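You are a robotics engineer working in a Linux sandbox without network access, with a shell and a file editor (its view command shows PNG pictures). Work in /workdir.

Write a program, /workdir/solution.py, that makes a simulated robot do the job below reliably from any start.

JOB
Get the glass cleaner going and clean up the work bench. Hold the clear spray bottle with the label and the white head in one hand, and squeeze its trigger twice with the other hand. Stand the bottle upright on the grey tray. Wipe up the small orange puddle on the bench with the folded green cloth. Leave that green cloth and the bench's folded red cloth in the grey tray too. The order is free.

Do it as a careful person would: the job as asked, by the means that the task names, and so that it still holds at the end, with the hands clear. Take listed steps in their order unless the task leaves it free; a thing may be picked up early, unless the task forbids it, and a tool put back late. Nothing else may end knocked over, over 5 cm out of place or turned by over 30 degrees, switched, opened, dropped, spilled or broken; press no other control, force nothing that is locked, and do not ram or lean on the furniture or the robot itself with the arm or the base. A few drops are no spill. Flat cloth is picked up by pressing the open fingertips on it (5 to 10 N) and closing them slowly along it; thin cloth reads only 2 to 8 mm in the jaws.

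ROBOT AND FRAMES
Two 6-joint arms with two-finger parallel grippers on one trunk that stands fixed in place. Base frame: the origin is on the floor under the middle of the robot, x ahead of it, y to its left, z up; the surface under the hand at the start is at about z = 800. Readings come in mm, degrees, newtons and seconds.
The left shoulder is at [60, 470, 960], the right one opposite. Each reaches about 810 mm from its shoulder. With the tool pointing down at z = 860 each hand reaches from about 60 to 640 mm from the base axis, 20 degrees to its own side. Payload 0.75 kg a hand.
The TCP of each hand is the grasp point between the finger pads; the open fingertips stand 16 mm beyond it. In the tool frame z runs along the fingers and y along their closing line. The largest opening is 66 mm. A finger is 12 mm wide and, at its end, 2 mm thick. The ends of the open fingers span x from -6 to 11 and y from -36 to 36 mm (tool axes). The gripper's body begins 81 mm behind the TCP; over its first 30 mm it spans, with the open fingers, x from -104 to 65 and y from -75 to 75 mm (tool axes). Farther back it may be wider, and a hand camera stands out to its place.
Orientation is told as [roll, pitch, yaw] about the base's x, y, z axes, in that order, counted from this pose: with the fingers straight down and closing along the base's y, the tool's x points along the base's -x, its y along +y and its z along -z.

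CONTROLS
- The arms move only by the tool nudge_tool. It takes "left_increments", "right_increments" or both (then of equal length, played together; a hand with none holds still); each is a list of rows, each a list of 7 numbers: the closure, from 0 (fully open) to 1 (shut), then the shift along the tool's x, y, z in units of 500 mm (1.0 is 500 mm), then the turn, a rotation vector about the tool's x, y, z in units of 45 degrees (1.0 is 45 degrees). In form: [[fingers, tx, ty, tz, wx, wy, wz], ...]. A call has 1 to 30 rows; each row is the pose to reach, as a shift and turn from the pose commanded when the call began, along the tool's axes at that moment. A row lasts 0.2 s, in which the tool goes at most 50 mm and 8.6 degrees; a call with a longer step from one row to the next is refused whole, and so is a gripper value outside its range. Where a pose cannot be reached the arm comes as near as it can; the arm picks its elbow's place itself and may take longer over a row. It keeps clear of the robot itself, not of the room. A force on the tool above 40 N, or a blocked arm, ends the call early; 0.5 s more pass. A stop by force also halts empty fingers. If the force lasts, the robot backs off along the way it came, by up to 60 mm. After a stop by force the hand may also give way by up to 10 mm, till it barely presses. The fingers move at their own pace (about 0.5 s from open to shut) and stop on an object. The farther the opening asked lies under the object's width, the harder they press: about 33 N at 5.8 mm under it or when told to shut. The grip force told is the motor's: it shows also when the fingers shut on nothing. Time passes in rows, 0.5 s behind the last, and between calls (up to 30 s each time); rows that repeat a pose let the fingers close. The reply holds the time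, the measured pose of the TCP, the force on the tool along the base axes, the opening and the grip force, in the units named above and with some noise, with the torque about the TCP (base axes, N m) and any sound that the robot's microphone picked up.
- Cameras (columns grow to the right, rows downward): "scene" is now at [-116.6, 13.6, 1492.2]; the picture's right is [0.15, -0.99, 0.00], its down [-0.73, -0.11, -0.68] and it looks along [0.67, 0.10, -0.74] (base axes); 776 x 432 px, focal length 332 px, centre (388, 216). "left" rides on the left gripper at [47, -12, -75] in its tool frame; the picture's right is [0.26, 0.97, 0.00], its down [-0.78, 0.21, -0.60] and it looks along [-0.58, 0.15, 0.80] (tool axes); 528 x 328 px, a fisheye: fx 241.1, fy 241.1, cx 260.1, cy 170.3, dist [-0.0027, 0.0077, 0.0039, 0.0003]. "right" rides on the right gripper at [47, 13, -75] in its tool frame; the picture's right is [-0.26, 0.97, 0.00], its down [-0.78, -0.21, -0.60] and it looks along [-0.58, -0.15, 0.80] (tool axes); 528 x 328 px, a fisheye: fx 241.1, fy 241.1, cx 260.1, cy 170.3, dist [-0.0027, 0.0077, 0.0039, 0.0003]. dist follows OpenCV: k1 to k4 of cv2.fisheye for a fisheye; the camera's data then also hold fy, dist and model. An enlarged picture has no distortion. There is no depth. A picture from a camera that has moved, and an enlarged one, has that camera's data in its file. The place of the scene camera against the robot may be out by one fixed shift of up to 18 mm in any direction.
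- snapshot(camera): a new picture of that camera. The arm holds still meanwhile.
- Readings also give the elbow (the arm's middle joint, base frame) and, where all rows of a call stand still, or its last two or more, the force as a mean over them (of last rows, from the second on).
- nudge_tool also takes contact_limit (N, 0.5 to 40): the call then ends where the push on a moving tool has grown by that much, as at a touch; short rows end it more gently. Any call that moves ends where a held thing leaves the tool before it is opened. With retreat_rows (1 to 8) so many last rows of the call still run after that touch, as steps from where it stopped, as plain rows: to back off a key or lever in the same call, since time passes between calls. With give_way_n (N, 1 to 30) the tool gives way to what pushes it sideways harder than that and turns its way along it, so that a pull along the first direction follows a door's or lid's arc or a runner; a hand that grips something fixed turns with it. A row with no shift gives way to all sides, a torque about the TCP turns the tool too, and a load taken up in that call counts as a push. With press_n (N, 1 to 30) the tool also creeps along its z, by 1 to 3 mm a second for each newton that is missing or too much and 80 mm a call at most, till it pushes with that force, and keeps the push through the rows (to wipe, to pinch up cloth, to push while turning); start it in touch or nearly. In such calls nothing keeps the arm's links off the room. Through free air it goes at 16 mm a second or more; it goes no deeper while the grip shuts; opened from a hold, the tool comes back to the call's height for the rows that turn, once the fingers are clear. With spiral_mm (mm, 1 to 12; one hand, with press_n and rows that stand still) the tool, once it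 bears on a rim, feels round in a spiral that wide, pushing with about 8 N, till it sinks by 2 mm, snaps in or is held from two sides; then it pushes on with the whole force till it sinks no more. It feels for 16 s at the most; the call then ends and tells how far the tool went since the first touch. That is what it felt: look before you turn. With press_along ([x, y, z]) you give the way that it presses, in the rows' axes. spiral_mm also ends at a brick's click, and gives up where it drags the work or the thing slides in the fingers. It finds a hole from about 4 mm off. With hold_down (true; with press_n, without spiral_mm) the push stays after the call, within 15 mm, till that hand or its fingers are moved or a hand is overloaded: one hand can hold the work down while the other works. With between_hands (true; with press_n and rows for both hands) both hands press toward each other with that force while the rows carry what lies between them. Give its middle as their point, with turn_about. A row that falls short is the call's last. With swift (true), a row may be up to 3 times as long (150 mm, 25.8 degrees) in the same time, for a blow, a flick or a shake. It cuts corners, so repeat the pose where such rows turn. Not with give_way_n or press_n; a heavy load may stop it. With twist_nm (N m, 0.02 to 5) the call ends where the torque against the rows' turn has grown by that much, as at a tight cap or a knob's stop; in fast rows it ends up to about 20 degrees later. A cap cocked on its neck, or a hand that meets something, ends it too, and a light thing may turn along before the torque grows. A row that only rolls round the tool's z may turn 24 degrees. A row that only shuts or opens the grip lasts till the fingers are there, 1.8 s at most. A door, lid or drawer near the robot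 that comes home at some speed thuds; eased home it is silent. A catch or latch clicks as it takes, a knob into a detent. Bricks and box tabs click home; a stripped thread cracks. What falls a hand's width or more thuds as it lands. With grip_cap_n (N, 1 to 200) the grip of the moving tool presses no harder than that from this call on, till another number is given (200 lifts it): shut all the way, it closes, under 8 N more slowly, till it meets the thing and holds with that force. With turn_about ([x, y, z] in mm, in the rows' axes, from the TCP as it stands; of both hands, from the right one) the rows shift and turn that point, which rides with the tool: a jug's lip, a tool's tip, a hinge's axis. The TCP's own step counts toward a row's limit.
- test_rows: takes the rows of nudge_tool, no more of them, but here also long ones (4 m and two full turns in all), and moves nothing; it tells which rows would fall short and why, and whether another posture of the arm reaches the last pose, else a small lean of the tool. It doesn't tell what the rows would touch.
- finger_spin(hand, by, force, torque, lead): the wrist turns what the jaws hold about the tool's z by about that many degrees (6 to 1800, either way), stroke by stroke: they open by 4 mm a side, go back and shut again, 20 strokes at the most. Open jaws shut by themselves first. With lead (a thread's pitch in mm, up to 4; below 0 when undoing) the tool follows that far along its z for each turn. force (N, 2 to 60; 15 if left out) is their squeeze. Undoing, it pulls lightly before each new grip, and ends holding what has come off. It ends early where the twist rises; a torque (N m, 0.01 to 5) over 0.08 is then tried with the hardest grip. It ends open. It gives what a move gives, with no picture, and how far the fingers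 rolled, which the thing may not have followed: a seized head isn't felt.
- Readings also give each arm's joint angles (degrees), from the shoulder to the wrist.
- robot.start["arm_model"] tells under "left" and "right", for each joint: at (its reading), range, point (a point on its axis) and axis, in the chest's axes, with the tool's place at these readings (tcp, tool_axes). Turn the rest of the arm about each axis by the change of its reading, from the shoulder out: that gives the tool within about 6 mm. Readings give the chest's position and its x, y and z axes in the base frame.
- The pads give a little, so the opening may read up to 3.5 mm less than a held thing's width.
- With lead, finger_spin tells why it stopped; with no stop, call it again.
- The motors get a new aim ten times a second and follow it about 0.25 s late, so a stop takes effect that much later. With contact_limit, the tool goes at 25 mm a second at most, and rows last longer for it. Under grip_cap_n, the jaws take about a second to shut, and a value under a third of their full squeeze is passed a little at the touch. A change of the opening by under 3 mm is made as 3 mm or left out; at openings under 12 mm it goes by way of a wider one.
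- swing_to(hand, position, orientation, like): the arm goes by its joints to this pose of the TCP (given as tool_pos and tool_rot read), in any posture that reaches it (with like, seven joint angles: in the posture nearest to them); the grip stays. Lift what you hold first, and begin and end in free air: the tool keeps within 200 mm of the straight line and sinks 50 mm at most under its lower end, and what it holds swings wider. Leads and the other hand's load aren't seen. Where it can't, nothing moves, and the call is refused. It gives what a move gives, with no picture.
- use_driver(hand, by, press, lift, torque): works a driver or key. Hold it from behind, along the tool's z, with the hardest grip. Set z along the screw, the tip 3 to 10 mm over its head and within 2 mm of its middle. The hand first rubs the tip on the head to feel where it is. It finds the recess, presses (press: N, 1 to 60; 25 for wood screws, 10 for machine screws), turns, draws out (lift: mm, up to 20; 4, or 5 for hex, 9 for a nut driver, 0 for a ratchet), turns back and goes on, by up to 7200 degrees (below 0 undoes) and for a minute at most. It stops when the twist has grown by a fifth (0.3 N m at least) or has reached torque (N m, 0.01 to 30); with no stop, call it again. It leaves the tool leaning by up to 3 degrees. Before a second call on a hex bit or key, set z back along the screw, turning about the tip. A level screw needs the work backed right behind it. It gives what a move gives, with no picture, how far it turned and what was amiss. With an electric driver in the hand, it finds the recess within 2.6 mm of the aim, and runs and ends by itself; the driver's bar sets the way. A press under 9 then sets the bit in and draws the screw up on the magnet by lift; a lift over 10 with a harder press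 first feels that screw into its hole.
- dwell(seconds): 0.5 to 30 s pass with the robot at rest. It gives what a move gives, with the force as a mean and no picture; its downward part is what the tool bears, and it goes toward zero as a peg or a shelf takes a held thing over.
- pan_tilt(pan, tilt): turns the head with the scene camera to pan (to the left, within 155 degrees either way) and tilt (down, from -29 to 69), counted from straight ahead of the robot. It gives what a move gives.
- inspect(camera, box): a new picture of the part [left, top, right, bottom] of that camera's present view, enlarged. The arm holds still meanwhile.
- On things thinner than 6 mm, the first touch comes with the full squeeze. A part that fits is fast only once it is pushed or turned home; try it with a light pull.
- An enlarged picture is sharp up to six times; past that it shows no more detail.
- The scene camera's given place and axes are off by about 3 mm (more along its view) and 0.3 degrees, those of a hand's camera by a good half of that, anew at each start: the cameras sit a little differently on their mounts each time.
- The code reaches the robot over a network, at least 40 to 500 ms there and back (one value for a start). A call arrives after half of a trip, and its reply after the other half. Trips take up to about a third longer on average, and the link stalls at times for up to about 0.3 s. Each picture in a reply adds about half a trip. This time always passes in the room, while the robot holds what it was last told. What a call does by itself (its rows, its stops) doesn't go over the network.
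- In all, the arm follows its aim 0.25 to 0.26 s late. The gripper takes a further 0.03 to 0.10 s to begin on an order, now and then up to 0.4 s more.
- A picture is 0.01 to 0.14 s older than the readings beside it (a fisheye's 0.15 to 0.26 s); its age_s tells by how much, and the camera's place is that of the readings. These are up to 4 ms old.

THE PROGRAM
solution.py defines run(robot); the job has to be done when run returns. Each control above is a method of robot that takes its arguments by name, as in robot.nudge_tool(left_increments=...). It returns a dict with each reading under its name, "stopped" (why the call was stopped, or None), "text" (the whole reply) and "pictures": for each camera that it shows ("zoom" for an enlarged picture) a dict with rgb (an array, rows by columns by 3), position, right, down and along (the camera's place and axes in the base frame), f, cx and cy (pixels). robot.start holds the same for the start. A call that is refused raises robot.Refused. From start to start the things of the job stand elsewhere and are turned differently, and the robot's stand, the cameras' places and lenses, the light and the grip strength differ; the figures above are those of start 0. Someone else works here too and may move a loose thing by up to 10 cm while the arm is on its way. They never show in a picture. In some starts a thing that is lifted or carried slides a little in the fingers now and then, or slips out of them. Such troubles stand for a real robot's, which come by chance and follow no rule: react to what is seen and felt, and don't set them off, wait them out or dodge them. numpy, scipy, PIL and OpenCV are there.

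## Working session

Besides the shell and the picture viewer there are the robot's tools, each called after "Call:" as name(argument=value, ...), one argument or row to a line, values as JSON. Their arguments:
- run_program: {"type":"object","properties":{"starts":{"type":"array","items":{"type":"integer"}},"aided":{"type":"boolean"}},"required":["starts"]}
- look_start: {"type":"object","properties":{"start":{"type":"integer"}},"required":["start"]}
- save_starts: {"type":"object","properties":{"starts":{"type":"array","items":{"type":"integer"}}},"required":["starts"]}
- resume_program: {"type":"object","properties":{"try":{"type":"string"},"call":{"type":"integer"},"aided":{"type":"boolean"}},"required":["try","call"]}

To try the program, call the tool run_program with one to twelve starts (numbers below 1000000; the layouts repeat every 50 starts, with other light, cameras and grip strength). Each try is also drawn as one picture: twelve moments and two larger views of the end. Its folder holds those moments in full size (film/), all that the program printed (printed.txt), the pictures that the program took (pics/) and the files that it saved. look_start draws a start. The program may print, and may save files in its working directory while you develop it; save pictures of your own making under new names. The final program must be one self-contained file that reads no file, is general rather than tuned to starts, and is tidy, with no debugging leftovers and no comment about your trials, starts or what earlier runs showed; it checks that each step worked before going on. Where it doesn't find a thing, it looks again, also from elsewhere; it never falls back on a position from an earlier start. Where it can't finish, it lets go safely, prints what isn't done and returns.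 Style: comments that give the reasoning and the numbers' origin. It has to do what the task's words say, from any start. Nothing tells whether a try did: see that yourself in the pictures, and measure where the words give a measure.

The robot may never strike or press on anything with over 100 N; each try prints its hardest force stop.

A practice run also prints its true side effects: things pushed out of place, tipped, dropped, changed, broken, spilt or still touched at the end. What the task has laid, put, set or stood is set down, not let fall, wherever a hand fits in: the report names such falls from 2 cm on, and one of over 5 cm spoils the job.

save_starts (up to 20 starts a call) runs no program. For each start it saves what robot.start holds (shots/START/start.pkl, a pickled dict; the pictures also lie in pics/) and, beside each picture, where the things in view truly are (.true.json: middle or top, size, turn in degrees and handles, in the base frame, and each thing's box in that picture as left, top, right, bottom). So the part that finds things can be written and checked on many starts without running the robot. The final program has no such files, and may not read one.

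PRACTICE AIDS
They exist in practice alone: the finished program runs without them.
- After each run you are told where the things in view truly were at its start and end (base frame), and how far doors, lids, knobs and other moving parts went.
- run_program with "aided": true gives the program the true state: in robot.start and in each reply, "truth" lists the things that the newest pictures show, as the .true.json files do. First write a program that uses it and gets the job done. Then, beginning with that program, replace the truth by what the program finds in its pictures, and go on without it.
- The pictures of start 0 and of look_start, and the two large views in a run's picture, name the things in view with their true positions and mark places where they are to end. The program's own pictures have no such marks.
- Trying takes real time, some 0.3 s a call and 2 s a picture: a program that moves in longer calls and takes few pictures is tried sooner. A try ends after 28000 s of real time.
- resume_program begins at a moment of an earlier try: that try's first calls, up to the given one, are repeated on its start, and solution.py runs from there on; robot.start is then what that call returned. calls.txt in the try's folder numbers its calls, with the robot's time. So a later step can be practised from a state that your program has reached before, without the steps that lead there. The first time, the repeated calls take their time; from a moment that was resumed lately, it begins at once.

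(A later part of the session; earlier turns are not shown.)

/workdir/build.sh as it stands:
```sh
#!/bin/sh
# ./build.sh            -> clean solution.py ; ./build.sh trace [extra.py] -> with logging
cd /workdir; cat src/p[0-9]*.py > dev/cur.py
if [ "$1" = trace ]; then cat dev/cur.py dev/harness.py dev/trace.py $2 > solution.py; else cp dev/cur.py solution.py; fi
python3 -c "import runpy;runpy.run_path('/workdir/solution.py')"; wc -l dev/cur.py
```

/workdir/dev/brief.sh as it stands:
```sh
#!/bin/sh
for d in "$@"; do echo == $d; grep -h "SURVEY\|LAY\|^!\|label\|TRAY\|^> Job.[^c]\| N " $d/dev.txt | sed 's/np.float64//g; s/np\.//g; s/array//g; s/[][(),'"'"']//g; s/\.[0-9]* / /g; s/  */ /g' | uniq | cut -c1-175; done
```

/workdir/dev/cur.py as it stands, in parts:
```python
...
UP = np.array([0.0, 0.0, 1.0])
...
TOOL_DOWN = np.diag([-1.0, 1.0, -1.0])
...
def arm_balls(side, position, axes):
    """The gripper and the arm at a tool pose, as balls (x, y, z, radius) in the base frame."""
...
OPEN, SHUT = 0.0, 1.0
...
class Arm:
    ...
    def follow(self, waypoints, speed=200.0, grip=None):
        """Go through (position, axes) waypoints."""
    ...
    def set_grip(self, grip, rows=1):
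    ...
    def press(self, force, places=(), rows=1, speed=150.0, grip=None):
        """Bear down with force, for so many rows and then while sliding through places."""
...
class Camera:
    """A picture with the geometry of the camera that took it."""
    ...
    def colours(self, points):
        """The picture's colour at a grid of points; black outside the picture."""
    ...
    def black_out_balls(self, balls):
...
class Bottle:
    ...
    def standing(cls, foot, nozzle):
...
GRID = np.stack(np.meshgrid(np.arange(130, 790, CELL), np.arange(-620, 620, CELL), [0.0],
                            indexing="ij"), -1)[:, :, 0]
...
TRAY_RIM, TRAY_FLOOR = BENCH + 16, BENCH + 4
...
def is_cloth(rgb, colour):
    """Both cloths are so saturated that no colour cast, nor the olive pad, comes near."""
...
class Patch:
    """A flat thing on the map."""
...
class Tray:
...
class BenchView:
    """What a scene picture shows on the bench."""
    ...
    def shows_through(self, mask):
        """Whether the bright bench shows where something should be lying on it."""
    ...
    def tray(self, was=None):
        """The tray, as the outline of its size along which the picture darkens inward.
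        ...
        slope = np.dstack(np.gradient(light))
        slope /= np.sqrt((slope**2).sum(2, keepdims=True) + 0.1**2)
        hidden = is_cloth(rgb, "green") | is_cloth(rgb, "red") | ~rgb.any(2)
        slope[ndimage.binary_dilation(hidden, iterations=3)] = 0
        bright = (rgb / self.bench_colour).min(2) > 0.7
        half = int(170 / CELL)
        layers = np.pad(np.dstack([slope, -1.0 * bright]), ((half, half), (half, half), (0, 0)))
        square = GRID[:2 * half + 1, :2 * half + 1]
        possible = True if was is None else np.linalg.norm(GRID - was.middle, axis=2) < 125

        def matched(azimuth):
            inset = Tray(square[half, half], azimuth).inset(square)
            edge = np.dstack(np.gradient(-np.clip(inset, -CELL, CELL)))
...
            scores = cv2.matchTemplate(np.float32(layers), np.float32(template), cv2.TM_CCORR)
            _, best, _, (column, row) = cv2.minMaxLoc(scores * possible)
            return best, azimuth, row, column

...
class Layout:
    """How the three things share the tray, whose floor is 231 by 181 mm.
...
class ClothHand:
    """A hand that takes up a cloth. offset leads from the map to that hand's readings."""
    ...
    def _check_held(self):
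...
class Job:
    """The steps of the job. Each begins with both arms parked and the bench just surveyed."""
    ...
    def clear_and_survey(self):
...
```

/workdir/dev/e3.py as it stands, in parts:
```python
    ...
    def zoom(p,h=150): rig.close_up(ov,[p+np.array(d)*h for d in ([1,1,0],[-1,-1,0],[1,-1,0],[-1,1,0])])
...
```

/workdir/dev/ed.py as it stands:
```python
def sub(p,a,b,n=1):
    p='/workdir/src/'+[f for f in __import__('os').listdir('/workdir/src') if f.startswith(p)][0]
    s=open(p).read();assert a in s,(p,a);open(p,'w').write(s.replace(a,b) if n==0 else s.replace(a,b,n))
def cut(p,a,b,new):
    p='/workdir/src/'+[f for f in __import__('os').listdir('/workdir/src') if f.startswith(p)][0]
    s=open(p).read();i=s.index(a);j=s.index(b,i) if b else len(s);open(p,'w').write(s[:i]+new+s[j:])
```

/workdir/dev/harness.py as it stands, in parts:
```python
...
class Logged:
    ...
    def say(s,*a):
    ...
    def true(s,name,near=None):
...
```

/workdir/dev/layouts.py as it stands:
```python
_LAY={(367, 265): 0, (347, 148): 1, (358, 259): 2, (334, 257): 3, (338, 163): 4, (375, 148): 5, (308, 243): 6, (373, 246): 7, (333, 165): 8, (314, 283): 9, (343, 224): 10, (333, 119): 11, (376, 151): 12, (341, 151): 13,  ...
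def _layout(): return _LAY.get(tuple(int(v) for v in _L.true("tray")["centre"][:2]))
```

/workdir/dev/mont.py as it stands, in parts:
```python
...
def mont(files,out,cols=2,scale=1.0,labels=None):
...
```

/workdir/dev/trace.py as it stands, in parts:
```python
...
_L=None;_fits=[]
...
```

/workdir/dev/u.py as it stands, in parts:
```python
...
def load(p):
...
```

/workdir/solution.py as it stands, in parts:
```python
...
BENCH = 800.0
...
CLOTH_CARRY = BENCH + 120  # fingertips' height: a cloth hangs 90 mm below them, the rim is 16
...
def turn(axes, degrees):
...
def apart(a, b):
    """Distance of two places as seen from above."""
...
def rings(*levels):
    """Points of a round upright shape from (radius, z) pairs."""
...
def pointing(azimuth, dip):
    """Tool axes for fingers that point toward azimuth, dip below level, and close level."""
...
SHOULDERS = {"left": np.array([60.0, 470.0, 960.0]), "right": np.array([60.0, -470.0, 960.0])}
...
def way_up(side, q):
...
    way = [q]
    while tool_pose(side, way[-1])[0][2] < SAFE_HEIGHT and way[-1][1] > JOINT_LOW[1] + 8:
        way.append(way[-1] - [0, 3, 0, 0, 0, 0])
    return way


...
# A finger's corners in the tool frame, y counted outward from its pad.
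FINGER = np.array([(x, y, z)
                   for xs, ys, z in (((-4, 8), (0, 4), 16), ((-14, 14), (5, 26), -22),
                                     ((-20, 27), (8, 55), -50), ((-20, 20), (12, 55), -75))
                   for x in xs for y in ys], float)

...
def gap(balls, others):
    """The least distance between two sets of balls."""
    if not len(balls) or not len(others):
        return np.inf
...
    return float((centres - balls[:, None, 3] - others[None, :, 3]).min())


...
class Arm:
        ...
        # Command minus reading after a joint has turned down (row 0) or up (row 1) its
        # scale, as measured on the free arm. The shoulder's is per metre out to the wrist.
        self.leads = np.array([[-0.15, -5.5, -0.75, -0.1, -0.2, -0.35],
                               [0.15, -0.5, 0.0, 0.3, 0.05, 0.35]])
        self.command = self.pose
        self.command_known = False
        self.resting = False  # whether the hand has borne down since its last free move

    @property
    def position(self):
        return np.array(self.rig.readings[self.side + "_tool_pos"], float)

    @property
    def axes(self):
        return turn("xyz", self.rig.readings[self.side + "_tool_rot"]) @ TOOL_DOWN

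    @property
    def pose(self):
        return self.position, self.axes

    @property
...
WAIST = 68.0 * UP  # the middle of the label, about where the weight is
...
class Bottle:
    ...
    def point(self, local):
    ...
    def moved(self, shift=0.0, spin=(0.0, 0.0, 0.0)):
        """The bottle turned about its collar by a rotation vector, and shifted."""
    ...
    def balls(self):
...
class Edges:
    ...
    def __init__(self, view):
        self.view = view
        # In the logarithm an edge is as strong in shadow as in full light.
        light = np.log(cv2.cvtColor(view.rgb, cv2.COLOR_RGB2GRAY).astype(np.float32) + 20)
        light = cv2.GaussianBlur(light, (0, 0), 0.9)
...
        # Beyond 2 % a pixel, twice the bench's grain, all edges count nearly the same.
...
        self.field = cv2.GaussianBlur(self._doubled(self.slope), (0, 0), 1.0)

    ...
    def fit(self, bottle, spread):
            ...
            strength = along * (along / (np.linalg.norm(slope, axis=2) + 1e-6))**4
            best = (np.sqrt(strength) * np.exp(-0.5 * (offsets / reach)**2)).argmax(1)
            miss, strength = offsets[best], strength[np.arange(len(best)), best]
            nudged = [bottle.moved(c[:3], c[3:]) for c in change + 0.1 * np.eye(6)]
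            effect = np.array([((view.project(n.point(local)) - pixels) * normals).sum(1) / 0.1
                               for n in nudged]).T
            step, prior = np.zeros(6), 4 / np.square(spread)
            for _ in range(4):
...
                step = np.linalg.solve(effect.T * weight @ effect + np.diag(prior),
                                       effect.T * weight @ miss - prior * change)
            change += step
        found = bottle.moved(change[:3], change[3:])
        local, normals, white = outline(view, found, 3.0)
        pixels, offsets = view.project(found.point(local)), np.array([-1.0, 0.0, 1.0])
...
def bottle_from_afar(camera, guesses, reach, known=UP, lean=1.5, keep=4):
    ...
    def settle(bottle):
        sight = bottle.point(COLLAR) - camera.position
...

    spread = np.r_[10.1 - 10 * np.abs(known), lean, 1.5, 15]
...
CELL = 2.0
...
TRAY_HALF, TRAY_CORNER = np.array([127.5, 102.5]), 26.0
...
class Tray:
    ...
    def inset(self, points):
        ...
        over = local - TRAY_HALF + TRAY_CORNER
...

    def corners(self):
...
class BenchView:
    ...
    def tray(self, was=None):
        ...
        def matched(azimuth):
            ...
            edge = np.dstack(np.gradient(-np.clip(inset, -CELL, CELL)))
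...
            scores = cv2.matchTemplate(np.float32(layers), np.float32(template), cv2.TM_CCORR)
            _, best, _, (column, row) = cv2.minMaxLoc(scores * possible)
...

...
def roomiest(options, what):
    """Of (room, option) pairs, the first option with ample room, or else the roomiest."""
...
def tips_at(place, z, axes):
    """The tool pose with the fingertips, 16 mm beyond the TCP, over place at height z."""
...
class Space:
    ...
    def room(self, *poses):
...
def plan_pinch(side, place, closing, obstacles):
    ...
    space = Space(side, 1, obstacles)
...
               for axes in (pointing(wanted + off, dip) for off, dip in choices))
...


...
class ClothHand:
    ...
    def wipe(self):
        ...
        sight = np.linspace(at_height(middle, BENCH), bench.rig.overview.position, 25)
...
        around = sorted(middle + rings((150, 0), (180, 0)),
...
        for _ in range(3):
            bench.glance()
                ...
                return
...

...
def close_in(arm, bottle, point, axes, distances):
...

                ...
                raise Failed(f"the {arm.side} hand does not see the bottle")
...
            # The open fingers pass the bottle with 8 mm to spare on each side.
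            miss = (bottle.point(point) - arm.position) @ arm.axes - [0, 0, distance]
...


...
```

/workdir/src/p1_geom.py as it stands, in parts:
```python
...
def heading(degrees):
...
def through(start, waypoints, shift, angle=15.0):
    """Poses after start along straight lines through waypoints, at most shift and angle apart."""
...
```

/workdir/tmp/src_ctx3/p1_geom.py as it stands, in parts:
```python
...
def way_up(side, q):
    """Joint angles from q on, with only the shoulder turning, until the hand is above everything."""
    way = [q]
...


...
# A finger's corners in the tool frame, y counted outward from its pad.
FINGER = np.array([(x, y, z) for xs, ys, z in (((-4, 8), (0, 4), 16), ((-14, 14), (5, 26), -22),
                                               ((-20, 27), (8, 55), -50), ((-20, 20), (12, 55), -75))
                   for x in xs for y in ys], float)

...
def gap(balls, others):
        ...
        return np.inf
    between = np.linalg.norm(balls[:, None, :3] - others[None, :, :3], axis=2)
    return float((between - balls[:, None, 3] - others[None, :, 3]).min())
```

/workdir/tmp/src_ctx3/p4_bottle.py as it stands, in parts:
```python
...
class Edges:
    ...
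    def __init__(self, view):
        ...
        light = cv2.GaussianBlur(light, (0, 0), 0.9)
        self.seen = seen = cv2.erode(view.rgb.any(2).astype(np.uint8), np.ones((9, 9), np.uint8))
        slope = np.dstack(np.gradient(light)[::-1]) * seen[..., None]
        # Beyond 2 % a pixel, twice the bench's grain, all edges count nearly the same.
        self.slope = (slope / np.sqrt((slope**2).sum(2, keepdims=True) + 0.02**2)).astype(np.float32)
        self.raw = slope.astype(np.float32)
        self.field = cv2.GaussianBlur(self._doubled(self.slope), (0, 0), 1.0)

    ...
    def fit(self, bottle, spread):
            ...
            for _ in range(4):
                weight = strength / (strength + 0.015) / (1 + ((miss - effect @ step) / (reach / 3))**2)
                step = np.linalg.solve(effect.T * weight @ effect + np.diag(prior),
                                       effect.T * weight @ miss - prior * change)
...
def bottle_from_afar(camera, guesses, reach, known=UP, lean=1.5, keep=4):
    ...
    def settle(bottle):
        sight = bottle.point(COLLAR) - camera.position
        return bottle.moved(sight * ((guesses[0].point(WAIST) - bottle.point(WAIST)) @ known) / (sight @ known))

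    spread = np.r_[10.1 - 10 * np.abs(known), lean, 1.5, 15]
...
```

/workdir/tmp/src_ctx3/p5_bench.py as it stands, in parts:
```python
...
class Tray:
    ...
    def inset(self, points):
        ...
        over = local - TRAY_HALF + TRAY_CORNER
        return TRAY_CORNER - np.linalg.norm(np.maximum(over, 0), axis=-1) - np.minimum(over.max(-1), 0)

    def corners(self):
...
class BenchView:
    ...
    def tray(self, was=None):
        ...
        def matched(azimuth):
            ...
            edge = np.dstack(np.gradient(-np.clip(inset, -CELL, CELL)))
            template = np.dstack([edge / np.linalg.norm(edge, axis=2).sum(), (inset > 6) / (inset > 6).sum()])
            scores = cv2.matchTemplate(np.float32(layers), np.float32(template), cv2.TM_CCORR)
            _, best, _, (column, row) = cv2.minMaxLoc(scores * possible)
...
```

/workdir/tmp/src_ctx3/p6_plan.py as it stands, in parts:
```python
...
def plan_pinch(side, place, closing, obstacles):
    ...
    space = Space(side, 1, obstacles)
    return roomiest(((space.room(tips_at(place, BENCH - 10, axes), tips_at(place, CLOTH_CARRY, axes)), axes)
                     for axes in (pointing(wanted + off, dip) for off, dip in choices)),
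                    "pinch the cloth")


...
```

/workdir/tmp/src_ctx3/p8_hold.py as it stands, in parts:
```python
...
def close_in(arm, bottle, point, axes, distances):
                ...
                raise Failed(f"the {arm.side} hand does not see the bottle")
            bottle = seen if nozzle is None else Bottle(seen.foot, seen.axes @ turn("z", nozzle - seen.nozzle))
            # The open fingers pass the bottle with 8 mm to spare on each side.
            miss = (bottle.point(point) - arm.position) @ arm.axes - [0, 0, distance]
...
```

```bash
cd /workdir && cp -r src tmp/src_ctx3 2>/dev/null; cat > tmp/e1.py <<'EOF'
import sys; sys.path.insert(0,'dev')
from ed import *
sub('p1','''    """Joint angles from q on, with only the shoulder turning, until the hand is above everything."""''',
 '''    """Joint angles from q on, turning only the shoulder, until the hand is above everything."""''')
sub('p1','''FINGER = np.array([(x, y, z) for xs, ys, z in (((-4, 8), (0, 4), 16), ((-14, 14), (5, 26), -22),
                                               ((-20, 27), (8, 55), -50), ((-20, 20), (12, 55), -75))
                   for x in xs for y in ys], float)''',
'''FINGER = np.array([(x, y, z)
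                   for xs, ys, z in (((-4, 8), (0, 4), 16), ((-14, 14), (5, 26), -22),
                                     ((-20, 27), (8, 55), -50), ((-20, 20), (12, 55), -75))
                   for x in xs for y in ys], float)''')
sub('p1','''    between = np.linalg.norm(balls[:, None, :3] - others[None, :, :3], axis=2)
    return float((between - balls''','''    centres = np.linalg.norm(balls[:, None, :3] - others[None, :, :3], axis=2)
    return float((centres - balls''')
sub('p4','''        self.seen = seen = cv2.erode(view.rgb.any(2).astype(np.uint8), np.ones((9, 9), np.uint8))
        slope = np.dstack(np.gradient(light)[::-1]) * seen[..., None]
''','''        self.seen = cv2.erode(view.rgb.any(2).astype(np.uint8), np.ones((9, 9), np.uint8))
        self.raw = np.float32(np.dstack(np.gradient(light)[::-1]) * self.seen[..., None])
''')
sub('p4','''        self.slope = (slope / np.sqrt((slope**2).sum(2, keepdims=True) + 0.02**2)).astype(np.float32)
        self.raw = slope.astype(np.float32)
''','''        self.slope = np.float32(self.raw / np.sqrt((self.raw**2).sum(2, keepdims=True) + 0.02**2))
''')
sub('p4','''                weight = strength / (strength + 0.015) / (1 + ((miss - effect @ step) / (reach / 3))**2)
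''','''                # Faint edges count less, and so do those that disagree with the others.
                stray = (miss - effect @ step) / (reach / 3)
                weight = strength / (strength + 0.015) / (1 + stray**2)
''')
sub('p4','''        return bottle.moved(sight * ((guesses[0].point(WAIST) - bottle.point(WAIST)) @ known) / (sight @ known))
''','''        drift = bottle.point(WAIST) - guesses[0].point(WAIST)
        return bottle.moved(-sight * (drift @ known) / (sight @ known))
''')
sub('p5','''        return TRAY_CORNER - np.linalg.norm(np.maximum(over, 0), axis=-1) - np.minimum(over.max(-1), 0)
''','''        beyond = np.linalg.norm(np.maximum(over, 0), axis=-1) + np.minimum(over.max(-1), 0)
        return TRAY_CORNER - beyond
''')
sub('p5','''            template = np.dstack([edge / np.linalg.norm(edge, axis=2).sum(), (inset > 6) / (inset > 6).sum()])
''','''            floor = inset > 6
            template = np.dstack([edge / np.linalg.norm(edge, axis=2).sum(), floor / floor.sum()])
''')
sub('p6','''    return roomiest(((space.room(tips_at(place, BENCH - 10, axes), tips_at(place, CLOTH_CARRY, axes)), axes)
                     for axes in (pointing(wanted + off, dip) for off, dip in choices)),
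                    "pinch the cloth")
''','''    options = ((space.room(*(tips_at(place, z, axes) for z in (BENCH - 10, CLOTH_CARRY))), axes)
               for axes in (pointing(wanted + off, dip) for off, dip in choices))
    return roomiest(options, "pinch the cloth")
''')
sub('p7','''        around = sorted(middle + rings((150, 0), (180, 0)),
                        key=lambda place: apart(place, SHOULDERS[self.arm.side]) + 2 * apart(place, middle))
''','''        shoulder = SHOULDERS[self.arm.side]
        around = sorted(middle + rings((150, 0), (180, 0)),
                        key=lambda place: apart(place, shoulder) + 2 * apart(place, middle))
''')
sub('p8','''            bottle = seen if nozzle is None else Bottle(seen.foot, seen.axes @ turn("z", nozzle - seen.nozzle))
''','''            undone = 0 if nozzle is None else nozzle - seen.nozzle
            bottle = Bottle(seen.foot, seen.axes @ turn("z", undone))
''')
sub('p5','''    @property
    def area(self):
        return self.mask.sum() * CELL**2

''','')
EOF
grep -n "\.area" src/*.py dev/trace.py; python3 tmp/e1.py && sed -i 's/int(p.area)/int(p.mask.sum()*4)/' dev/trace.py && ./build.sh && awk 'length>100 {print FILENAME":"FNR": "length}' src/*.py; python3 -m pyflakes solution.py 2>&1 | head
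```

```text
dev/trace.py:33:    _sv(b);_L.say('  SURVEY tray',b.tray and (b.tray.middle[:2],b.tray.azimuth),'bottle',b.bottle and (b.bottle.foot,round(b.bottle.nozzle)),*[(c,p and (p.middle[:2],int(p.area),round(p.long_side),b.tray and round(float(np.mean(b.tray.inset(b.view.cloth(c,BENCH+25).points)>0)),2))) for c,p in b.cloths.items()],'wiped',b.wiped,b.stowed)
1706 dev/cur.py
python3.13: No module named pyflakes
```

```bash
cd /workdir && sh dev/brief.sh runs/011_start52 runs/011_start69; tail -5 runs/011_start52/calls.txt; ls runs/011_start52
```

```text
== runs/011_start52
> Job.work
 SURVEY tray 350 256 -1 bottle 472 100 800 88 green 499 -49 25356 94 0 red 561 218 15988 173 0 wiped False {green: False_ red: False_}
> Job.wipe
 SURVEY tray 350 256 -1 bottle 472 100 800 88 green 332 -28 24252 94 0 red 561 218 15988 173 0 wiped True {green: False_ red: False_}
> Job.tidy_cloth red
 LAY red 340 283 long 179
 SURVEY tray 350 256 -1 bottle 472 100 800 88 green 332 -28 24244 94 0 red 345 282 16044 174 1 wiped True {green: False_ red: True_}
> Job.tidy_cloth green
 LAY green 399 255 long 89
 SURVEY tray 350 256 -1 bottle 472 100 800 88 green 412 256 20452 92 1 red 319 280 9832 84 1 wiped True {green: True_ red: True_}
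> Job.prime
 label 0 40 40
 label 0 39 37
 SURVEY tray 350 256 -1 bottle 262 199 804 91 green 415 249 15612 92 1 red 315 296 7012 84 1 wiped True {green: True red: True}
== runs/011_start69
> Job.work
 SURVEY tray 362 308 92 bottle 476 49 800 88 green 502 -100 25384 93 0 red 565 167 15936 173 0 wiped False {green: False_ red: False_}
> Job.wipe
 SURVEY tray 362 308 92 bottle 476 49 800 87 green 330 -24 23524 96 0 red 565 167 15928 173 0 wiped True {green: False_ red: False_}
> Job.tidy_cloth red
 LAY red 341 332 long 2
 SURVEY tray 362 308 92 bottle 476 49 800 87 green 330 -24 23532 96 0 red 347 328 16268 179 1 wiped True {green: False_ red: True_}
> Job.tidy_cloth green
 TRAY MOVED Traymiddle=266 300 0 azimuth=101 {name: tray centre: 368 312 808 size: 255 205 16 yaw: 91 tilt: 0 foot_top_z: 800 816.0}
 LAY green 295 329 long 101
 TRAY MOVED Traymiddle=362 308 0 azimuth=92 {name: tray centre: 368 312 808 size: 255 205 16 yaw: 91 tilt: 0 foot_top_z: 800 816.0}
 LAY green 395 332 long 92
 SURVEY tray 362 308 91 bottle 476 49 800 88 green 414 323 18656 96 1 red 321 325 9724 90 1 wiped True {green: True_ red: True_}
> Job.prime
 label 0 40 40
 label 0 39 40
 SURVEY tray 362 308 92 bottle 309 228 804 90 green 414 343 12320 107 1 red 320 327 9288 90 1 wiped True {green: True red: True}
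166 310.8 s nudge_tool
167 312.3 s pan_tilt
168 312.7 s snapshot
169 313.4 s inspect
170 316.1 s inspect
calls.txt
dev.txt
film
film.png
fits.pkl
log.pkl
pics
printed.txt
solution.py
```

```bash
cd /workdir && diff -r tmp/src_011 tmp/src_ctx3; grep -n -B6 -A3 "TRAY MOVED" runs/011_start69/dev.txt | cut -c1-200; grep -c "TRAY MOVED" runs/01[012]*/dev.txt; cat dev/u.py dev/mont.py
```

```text
diff -r tmp/src_011/p6_plan.py tmp/src_ctx3/p6_plan.py
116,117c116,117
<     ALONG = {"green": (22, 35, 0), "red": (25, -20, 0)}
<     ACROSS = {"green": (50, 0, 0), "red": (-10, 28, 0)}
---
>     ALONG = {"green": (22, 35, 0), "red": (25, -26, 0)}
>     ACROSS = {"green": (50, 0, 0), "red": (-15, 27, 0)}
diff -r tmp/src_011/p7_cloth.py tmp/src_ctx3/p7_cloth.py
142c142
<         arm.touch_down(5)
---
>         arm.touch_down(7)
118-  #83 nudge_t  t136.9 r18 L5p [322.8, -54.4, 826.3] [0, -6, -84] F[7, -13, 13] w65.6  
119-  #84 nudge_t  t138.5 r19 L5p [322.8, -54.3, 826.2] [0, -6, -84] F[3, -5, 14] w65.6  
120-  #85 nudge_t  t141.7 r47 L5p [321.6, -56.6, 826.2] [0, -6, -84] F[4, -8, 13] w16.3  
121-> ClothHand.lay_in_tray
122-  #86 inspect scene t r2  
123-    afar [481.   50.  800.1] 87 t1.7 m0.60 TRUE [480.0, 50.0, 882.0] 90.0 t0 -0.0
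124:  TRAY MOVED Tray(middle=array([266., 300.,   0.]), azimuth=101) {'name': 'tray', 'centre': [368.0, 312.0, 808.0], 'size': [255.0, 205.0, 16.0], 'yaw': 91.0, 'tilt': 0, 'foot_top_z': [800.0, 816.0
125-  #87 nudge_t  t144.6 r49 L6 [324.7, -58.7, 946.1] [0, -7, -84] F[-7, 13, -3] w15.3  
126-    LAY green [295.7 329. ] long 101
127-  #88 nudge_t  t147.5 r42 L12 [287.8, 303.6, 943.9] [0, -6, -80] F[12, -9, 1] w15.0  
128-  #89 inspect scene t r1  
129-    afar [480.7  50.  800.1] 87 t1.6 m0.69 TRUE [480.0, 50.0, 882.0] 90.0 t0 -0.0
130:  TRAY MOVED Tray(middle=array([362., 308.,   0.]), azimuth=92) {'name': 'tray', 'centre': [368.0, 312.0, 808.0], 'size': [255.0, 205.0, 16.0], 'yaw': 91.0, 'tilt': 0, 'foot_top_z': [800.0, 816.0]
131-    LAY green [395.9 332. ] long 92
132-  #90 nudge_t  t150.1 r39 L4 [390.4, 307.2, 933.3] [0, -6, -87] F[-14, 5, -3] w15.0  
133-  #91 inspect scene t r2  
runs/010_start52/dev.txt:0
runs/010_start60/dev.txt:0
runs/010_start61/dev.txt:0
runs/010_start62/dev.txt:0
runs/010_start66/dev.txt:0
runs/010_start67/dev.txt:0
runs/010_start68/dev.txt:0
runs/010_start69/dev.txt:0
runs/011_start52/dev.txt:0
runs/011_start59/dev.txt:0
runs/011_start60/dev.txt:0
runs/011_start62/dev.txt:0
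runs/011_start63/dev.txt:0
runs/011_start64/dev.txt:0
runs/011_start66/dev.txt:0
runs/011_start69/dev.txt:2
runs/012_start100/dev.txt:0
runs/012_start102/dev.txt:0
runs/012_start103/dev.txt:0
runs/012_start104/dev.txt:0
runs/012_start105/dev.txt:0
runs/012_start107/dev.txt:1
runs/012_start119/dev.txt:0
import json,cv2,numpy as np
def load(p):
    c=json.load(open(p.replace('.png','.json')))
    for k in ('position','right','down','along','dist'):
        if k in c: c[k]=np.array(c[k],float)
    c['rgb']=cv2.imread(p)[:,:,::-1].copy()
    return c
def overlay(c,b,scale=2.0,size=(260,480),mid=110,txt=''):
    import cur
    v=c.facing(b.point((0,0,mid)),scale,size);im=v.rgb[:,:,::-1].copy()
    loc,n,w=cur.outline(v,b,4.0)
    for p,ww in zip(v.project(b.point(loc)),w): cv2.circle(im,(int(round(p[0]*8)),int(round(p[1]*8))),4,(0,0,255) if ww else (255,0,255),-1,cv2.LINE_AA,3)
    cv2.putText(im,f'{b.match:.2f} '+txt,(3,28),0,.45,(0,255,255),1)
    return im
def cam(d):
    import cur
    c=cur.Camera.__new__(cur.Camera);c.__dict__.update(d);return c
def tool_of(c,side):
    s=1 if side=='left' else -1
    M=np.array([[0.26*s,0.97,0],[-0.78,0.21*s,-0.60],[-0.58,0.15*s,0.80]]).T
    u,_,v=np.linalg.svd(M);M=u@v
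    A=c.axes@M.T
    return c.position-A@np.array([47,-12.5*s,-75]),A
def blank(c,side,w=66):
    import cur
    p,A=tool_of(c,side);c.rgb=c.rgb.copy()
    for s in(-1,1): c.black_out(p+((cur.FINGER+[0,w/2,0])*[1,s,1])@A.T)
    return c
import sys,cv2,numpy as np
def mont(files,out,cols=2,scale=1.0,labels=None):
    ims=[cv2.imread(f) if isinstance(f,str) else f for f in files]
    ims=[cv2.resize(i,None,fx=scale,fy=scale,interpolation=cv2.INTER_AREA if scale<1 else cv2.INTER_CUBIC) for i in ims]
    h=max(i.shape[0] for i in ims);w=max(i.shape[1] for i in ims)
    rows=(len(ims)+cols-1)//cols
    M=np.zeros((rows*h,cols*w,3),np.uint8)
    for k,i in enumerate(ims):
        r,c=divmod(k,cols)
        M[r*h:r*h+i.shape[0],c*w:c*w+i.shape[1]]=i
        t=labels[k] if labels else (files[k][-34:] if isinstance(files[k],str) else str(k))
        cv2.putText(M,t,(c*w+3,r*h+12),0,0.42,(0,255,255),1)
    cv2.imwrite(out,M)
if __name__=='__main__':
    mont(sys.argv[4:],sys.argv[1],int(sys.argv[2]),float(sys.argv[3]))
```

```bash
cd /workdir && ls runs/011_start69/pics | head -80 | tr '\n' ' '; cat > dev/g1.py <<'EOF'
import sys,glob,pickle,os; sys.path.insert(0,'dev')
from cur import *
from u import *
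from mont import mont
def glances(d):
    """yield (call, camera(blacked), truth tray, readings)"""
    log=pickle.load(open(d+'/log.pkl','rb'));R={};Z=sorted(glob.glob(d+'/pics/*zoom.png'));zi=0;T=None
    for n,name,k,r in log:
        R.update(r)
        if name=='inspect':
            f=Z[zi];zi+=1
            c=Camera(load(f))
            if c.focal<900 and log[n-2][1]!='snapshot' or (c.focal<900 and log[n-2][2].get('camera')!='scene'):
                yield n,f,c,dict(R)
def black(c,R):
    for s in SHOULDERS:
        p=np.array(R[s+'_tool_pos']);A=turn('xyz',R[s+'_tool_rot'])@TOOL_DOWN
        c.black_out_balls(arm_balls(s,p,A)+[0,0,0,15])
    b=[t for t in R['truth'] if t['name']=='labelled spray bottle']
    if b: c.black_out_balls(Bottle.standing(np.array(b[0]['centre'])-[0,0,82],90).balls()+[0,0,0,12])
    return c
if __name__=='__main__':
    for n,f,c,R in glances(sys.argv[1]):
        if n==int(sys.argv[2]):
            a=c.rgb[:,:,::-1].copy();black(c,R)
            mont([a,c.rgb[:,:,::-1].copy(),c.colours(GRID+816*UP)[::-1,::-1,::-1].copy()],'tmp/a.png',2,1)
EOF
python3 dev/g1.py runs/011_start69 86
```

```text
000_left.json 000_left.png 000_right.json 000_right.png 000_scene.json 000_scene.png 009_scene.json 009_scene.png 010_zoom.json 010_zoom.png 011_zoom.json 011_zoom.png 015_zoom.json 015_zoom.png 016_right.json 016_right.png 018_zoom.json 018_zoom.png 019_right.json 019_right.png 029_zoom.json 029_zoom.png 037_zoom.json 037_zoom.png 048_scene.json 048_scene.png 049_zoom.json 049_zoom.png 050_zoom.json 050_zoom.png 054_zoom.json 054_zoom.png 055_left.json 055_left.png 057_zoom.json 057_zoom.png 058_left.json 058_left.png 067_zoom.json 067_zoom.png 071_zoom.json 071_zoom.png 087_scene.json 087_scene.png 088_zoom.json 088_zoom.png 089_zoom.json 089_zoom.png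 093_zoom.json 093_zoom.png 094_left.json 094_left.png 096_zoom.json 096_zoom.png 097_left.json 097_left.png 106_zoom.json 106_zoom.png 109_zoom.json 109_zoom.png 112_zoom.json 112_zoom.png 124_scene.json 124_scene.png 125_zoom.json 125_zoom.png 126_zoom.json 126_zoom.png 130_zoom.json 130_zoom.png 131_right.json 131_right.png 133_right.json 133_right.png 135_right.json 135_right.png 137_right.json 137_right.png 140_zoom.json 140_zoom.png 
```

View /workdir/tmp/a.png

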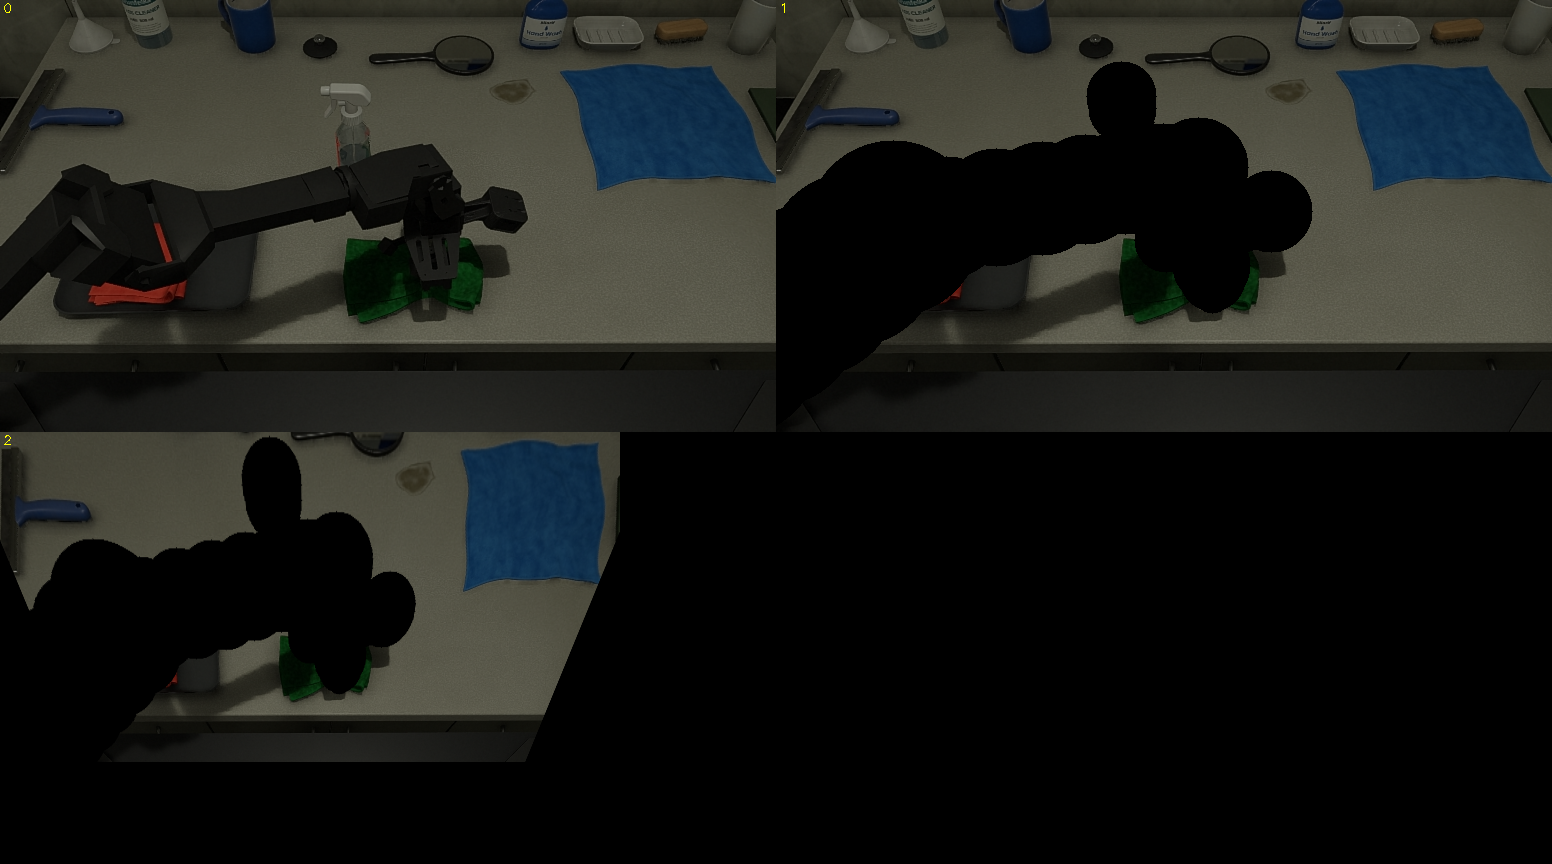

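```bash
cd /workdir && python3 - <<'EOF'
import json
for t in json.load(open('shots/19/pics/000_scene.true.json')) if __import__('os').path.exists('shots/19/pics/000_scene.true.json') else []:
    print(t['name'],t.get('centre'),t.get('size'))
EOF
cat > dev/g2.py <<'EOF'
import sys,glob,pickle,os; sys.path.insert(0,'dev')
from g1 import *
from multiprocessing import Pool
cv2.setNumThreads(1)
def scores(view,azs):
    self=view
    rgb = self.camera.colours(GRID + TRAY_RIM * UP)
    light = np.log(cv2.GaussianBlur(rgb.mean(2), (0, 0), 1.2) + 10)
    slope = np.dstack(np.gradient(light))
    slope /= np.sqrt((slope**2).sum(2, keepdims=True) + 0.1**2)
    hidden = is_cloth(rgb, "green") | is_cloth(rgb, "red") | ~rgb.any(2)
    slope[ndimage.binary_dilation(hidden, iterations=3)] = 0
    bright = (rgb / self.bench_colour).min(2) > 0.7
    half = int(170 / CELL)
    layers = np.pad(np.dstack([slope, -1.0 * bright]), ((half, half), (half, half), (0, 0)))
    square = GRID[:2 * half + 1, :2 * half + 1]
    out={}
    for azimuth in azs:
        inset = Tray(square[half, half], azimuth).inset(square)
        edge = np.dstack(np.gradient(-np.clip(inset, -CELL, CELL)))
        floor = inset > 6
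        template = np.dstack([edge / np.linalg.norm(edge, axis=2).sum(), floor / floor.sum()])
        out[azimuth]=cv2.matchTemplate(np.float32(layers), np.float32(template), cv2.TM_CCORR)
    return out
def one(d):
    Z=sorted(glob.glob(d+'/pics/*zoom.png'));T=BenchView(Camera(load(Z[0]))).tray();res=[]
    rng=np.random.default_rng(1)
    for n,f,c,R in glances(d):
        v=BenchView(black(c,R));S=scores(v,range(T.azimuth-36,T.azimuth+37,4))
        def test(m):
            D=np.linalg.norm(GRID-m,axis=2)
            best=max((float((s*(D<125)).max()),a,np.unravel_index((s*(D<125)).argmax(),D.shape)) for a,s in S.items())
            old=float(S[T.azimuth][D<8].max())
            return best[0],old,apart(GRID[best[2]],T.middle),apart(GRID[best[2]],m),v.shows_through(Tray(m,T.azimuth).inset(GRID)>4),apart(m,T.middle)
        res.append((d,n,test(T.middle),[test(T.middle+rng.uniform(40,100)*heading(rng.uniform(0,360))) for _ in range(6)]))
    return res
if __name__=='__main__':
    R=sum(Pool(os.cpu_count()).map(one,sorted(glob.glob('runs/01[01]_*'))),[])
    pickle.dump(R,open('tmp/g2.pkl','wb'))
EOF
nproc; time python3 dev/g2.py
```

```text
2Traceback (most recent call last):
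  File "<stdin>", line 3, in <module>
TypeError: string indices must be integers, not 'str'
multiprocessing.pool.RemoteTraceback: 
"""
Traceback (most recent call last):
  File "/workdir/dev/g2.py", line 26, in one
    Z=sorted(glob.glob(d+'/pics/*zoom.png'));T=BenchView(Camera(load(Z[0]))).tray();res=[]
                                                                     ~^^^
IndexError: list index out of range
"""

The above exception was the direct cause of the following exception:

Traceback (most recent call last):
  File "/workdir/dev/g2.py", line 38, in <module>
    R=sum(Pool(os.cpu_count()).map(one,sorted(glob.glob('runs/01[01]_*'))),[])
          ~~~~~~~~~~~~~~~~~~~~~~~~^^^^^^^^^^^^^^^^^^^^^^^^^^^^^^^^^^^^^^^^
IndexError: list index out of range

real	1m49.597s
user	3m14.201s
sys	0m2.068s
```

```bash
cd /workdir && for d in runs/01[01]_*; do echo -n "$d:$(ls $d/pics 2>/dev/null | grep -c zoom.png) "; done; echo; sed -i "s#sorted(glob.glob('runs/01\[01\]_\*'))#[d for d in sorted(glob.glob('runs/01[01]_*')) if glob.glob(d+'/pics/*zoom.png')]#" dev/g2.py && time python3 dev/g2.py && python3 - <<'EOF'
import pickle,numpy as np
R=pickle.load(open('/workdir/tmp/g2.pkl','rb'))
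A=np.array([r[2] for r in R],float);B=np.array([x for r in R for x in r[3]],float)
print(len(A),len(B))
print('still: cases with jump>20');
for r in R:
    if r[2][3]>20 or r[2][4]: print(r[0],r[1],np.round(r[2],2))
print('gain still max',(A[:,0]-A[:,1]).max())
g=B[:,0]-B[:,1]
print('moved gain pct',np.percentile(g,[1,5,10,25,50]).round(2),'shows',B[:,4].mean())
for th in (.08,.1,.15,.2): print(th,'detected',((g>th)).mean(),'or shows',((g>th)|(B[:,4]>0)).mean(),'wrong place among gain',(B[g>th,2]>20).mean())
EOF
```

```text
runs/010_start52:0 runs/010_start60:39 runs/010_start61:39 runs/010_start62:56 runs/010_start66:92 runs/010_start67:34 runs/010_start68:35 runs/010_start69:0 runs/011_start52:35 runs/011_start59:34 runs/011_start60:34 runs/011_start62:32 runs/011_start63:33 runs/011_start64:34 runs/011_start66:34 runs/011_start69:35 
209 1254
still: cases with jump>20
runs/010_start66 198 [ 0.15  0.05 26.91 26.91  0.    0.  ]
runs/011_start59 88 [ 0.37  0.26 20.1  20.1   0.    0.  ]
runs/011_start59 153 [ 0.24  0.16 20.1  20.1   0.    0.  ]
runs/011_start64 56 [ 0.35  0.31 32.25 32.25  0.    0.  ]
runs/011_start64 73 [ 0.38  0.34 32.   32.    0.    0.  ]
runs/011_start64 76 [ 0.33  0.21 32.06 32.06  0.    0.  ]
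runs/011_start64 83 [ 0.31  0.17 32.25 32.25  0.    0.  ]
runs/011_start64 86 [ 0.42  0.36 32.06 32.06  0.    0.  ]
runs/011_start66 155 [ 0.17  0.13 30.   30.    0.    0.  ]
runs/011_start69 86 [ 0.17  0.15 94.34 94.34  0.    0.  ]
gain still max 0.1439121514558792
moved gain pct [0.11 0.19 0.24 0.38 0.63] shows 0.8580542264752791
0.08 detected 0.9960127591706539 or shows 0.9960127591706539 wrong place among gain 0.044035228182546036
0.1 detected 0.9920255183413078 or shows 0.9920255183413078 wrong place among gain 0.04421221864951769
0.15 detected 0.9728867623604466 or shows 0.9768740031897927 wrong place among gain 0.040983606557377046
0.2 detected 0.937799043062201 or shows 0.956140350877193 wrong place among gain 0.036564625850340135
real	2m7.229s
user	3m38.818s
sys	0m2.138s
```

```bash
cd /workdir && cat > tmp/e2.py <<'EOF'
import sys; sys.path.insert(0,'dev')
from ed import *
sub('p5','''        possible = True if was is None else np.linalg.norm(GRID - was.middle, axis=2) < 125
''','''        favour = 0.0
        if was is not None:
            # It is moved by 100 mm at most. Behind an arm, a wrong place can match up to 0.1
            # better than the right one by chance, so the old place gets that much of a lead.
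            away = np.linalg.norm(GRID - was.middle, axis=2)
            favour = np.select([away < 8, away < 125], [0.1, 0.0], -1.0)
''')
sub('p5','cv2.minMaxLoc(scores * possible)','cv2.minMaxLoc(scores + favour)')
EOF
python3 tmp/e2.py && ./build.sh && cat > dev/g3.py <<'EOF'
import sys; sys.path.insert(0,'dev')
from g1 import *
for d in sys.argv[1:]:
    Z=sorted(glob.glob(d+'/pics/*zoom.png'));T=BenchView(Camera(load(Z[0]))).tray()
    o=[]
    for n,f,c,R in glances(d):
        s=BenchView(black(c,R)).tray(was=T);o.append(s and round(apart(s.middle,T.middle)))
    print(d,o)
EOF
python3 dev/g3.py runs/011_start69 runs/011_start64; python3 - <<'EOF'
import json,glob
f=glob.glob('/workdir/shots/19/pics/*scene*.true.json')[0]
d=json.load(open(f));print(type(d),list(d)[:5])
T=d if isinstance(d,list) else [v for v in d.values() if isinstance(v,list)][0]
for t in T: print(t['name'],t.get('centre'),t.get('size'))
EOF
```

```text
1711 dev/cur.py
runs/011_start69 [0, 0, 0, 0, 0, 0, 0, 4, 4, 4, 0, 0, 0, 0, 2]
runs/011_start64 [0, 0, 0, 0, 0, 2, 4, 0, 6, 6, 6, 2, 2, 6]
<class 'dict'> ['time_s', 'things']
labelled spray bottle [480.0, 50.0, 882.0] [48.0, 47.0, 164.0]
labelled spray trigger [480.0, 75.0, 974.0] None
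tray [368.0, 312.0, 808.0] [255.0, 205.0, 16.0]
cleaning cloth [504.0, -103.0, 809.0] None
cleaning cloth [569.0, 169.0, 806.0] None
labelled spray head [480.0, 56.0, 906.0] [64.0, 28.0, 197.0]
worn scouring pad [640.0, -685.0, 805.0] None
top right drawer [440.0, -535.0, 667.0] None
cleaning cloth [642.0, -463.0, 802.0] None
```

```bash
cd /workdir && cat > dev/scramble_c.py <<'EOF'

_work=Job.work
def _nth(cls,name,calls,before):
    f=getattr(cls,name);c=[0]
    def g(s,*a,**k):
        c[0]+=1
        if c[0] in calls: _L.say('==== TROUBLE',name,c[0]);before(s,*a)
        return f(s,*a,**k)
    setattr(cls,name,g)
def _roll(b,colour,dx,dy): b.cloths[colour]=Patch(np.roll(b.cloths[colour].mask,(dx//2,dy//2),(0,1)))
def _drop(share):
    done=set();f=ClothHand._route_to_tray
    def g(h,p):
        r=f(h,p)
        if h.colour not in done:
            done.add(h.colour);_L.say('==== TROUBLE drop',h.colour)
            st=through(h.arm.pose,r,20.);h.arm.follow(st[:max(1,int(len(st)*share))]);h.arm.set_grip(OPEN);h._check_held()
        return r
    ClothHand._route_to_tray=g
def _w(job):
    job.clear_and_survey();k=_layout()
    if k==0:
        _nth(Job,'wipe',[1],lambda j:_roll(j.bench,'green',-60,-50))
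        _nth(Job,'tidy_cloth',[1],lambda j,c:_roll(j.bench,c,30,70))
        _nth(ClothHand,'lay_in_tray',[1,2],lambda h:setattr(h.bench,'tray',Tray(h.bench.tray.middle+[40,70,0],h.bench.tray.azimuth+15)))
    if k in(3,8):
        done=set();f=Layout.cloth_places
        def g(s,tray,cloth,colour):
            if colour in done: return f(s,tray,cloth,colour)
            done.add(colour);_L.say('==== TROUBLE rim',colour)
            return [(p+([0,90,0] if k==3 else [70,30,0]),a) for p,a in f(s,tray,cloth,colour)]
        Layout.cloth_places=g
    if k==4: _drop(0.0)
    if k==2: _drop(0.5)
    if k==10: _drop(1.0)
    if k==7: _nth(ClothHand,'_drag',[2],lambda h,*a:h.arm.press(4,rows=3,grip=OPEN))
    if k==5:
        def lose(h,*a): h.arm.set_grip(0.2);h.arm.set_grip(SHUT)
        _nth(BottleHand,'check_grip',[1],lose)
        _nth(BottleHand,'stand_in_tray',[1],lose)
    print('scrambled',k)
    _work(job)
Job.work=_w
EOF
./build.sh trace "dev/layouts.py dev/scramble_c.py"
```

```text
1711 dev/cur.py
```

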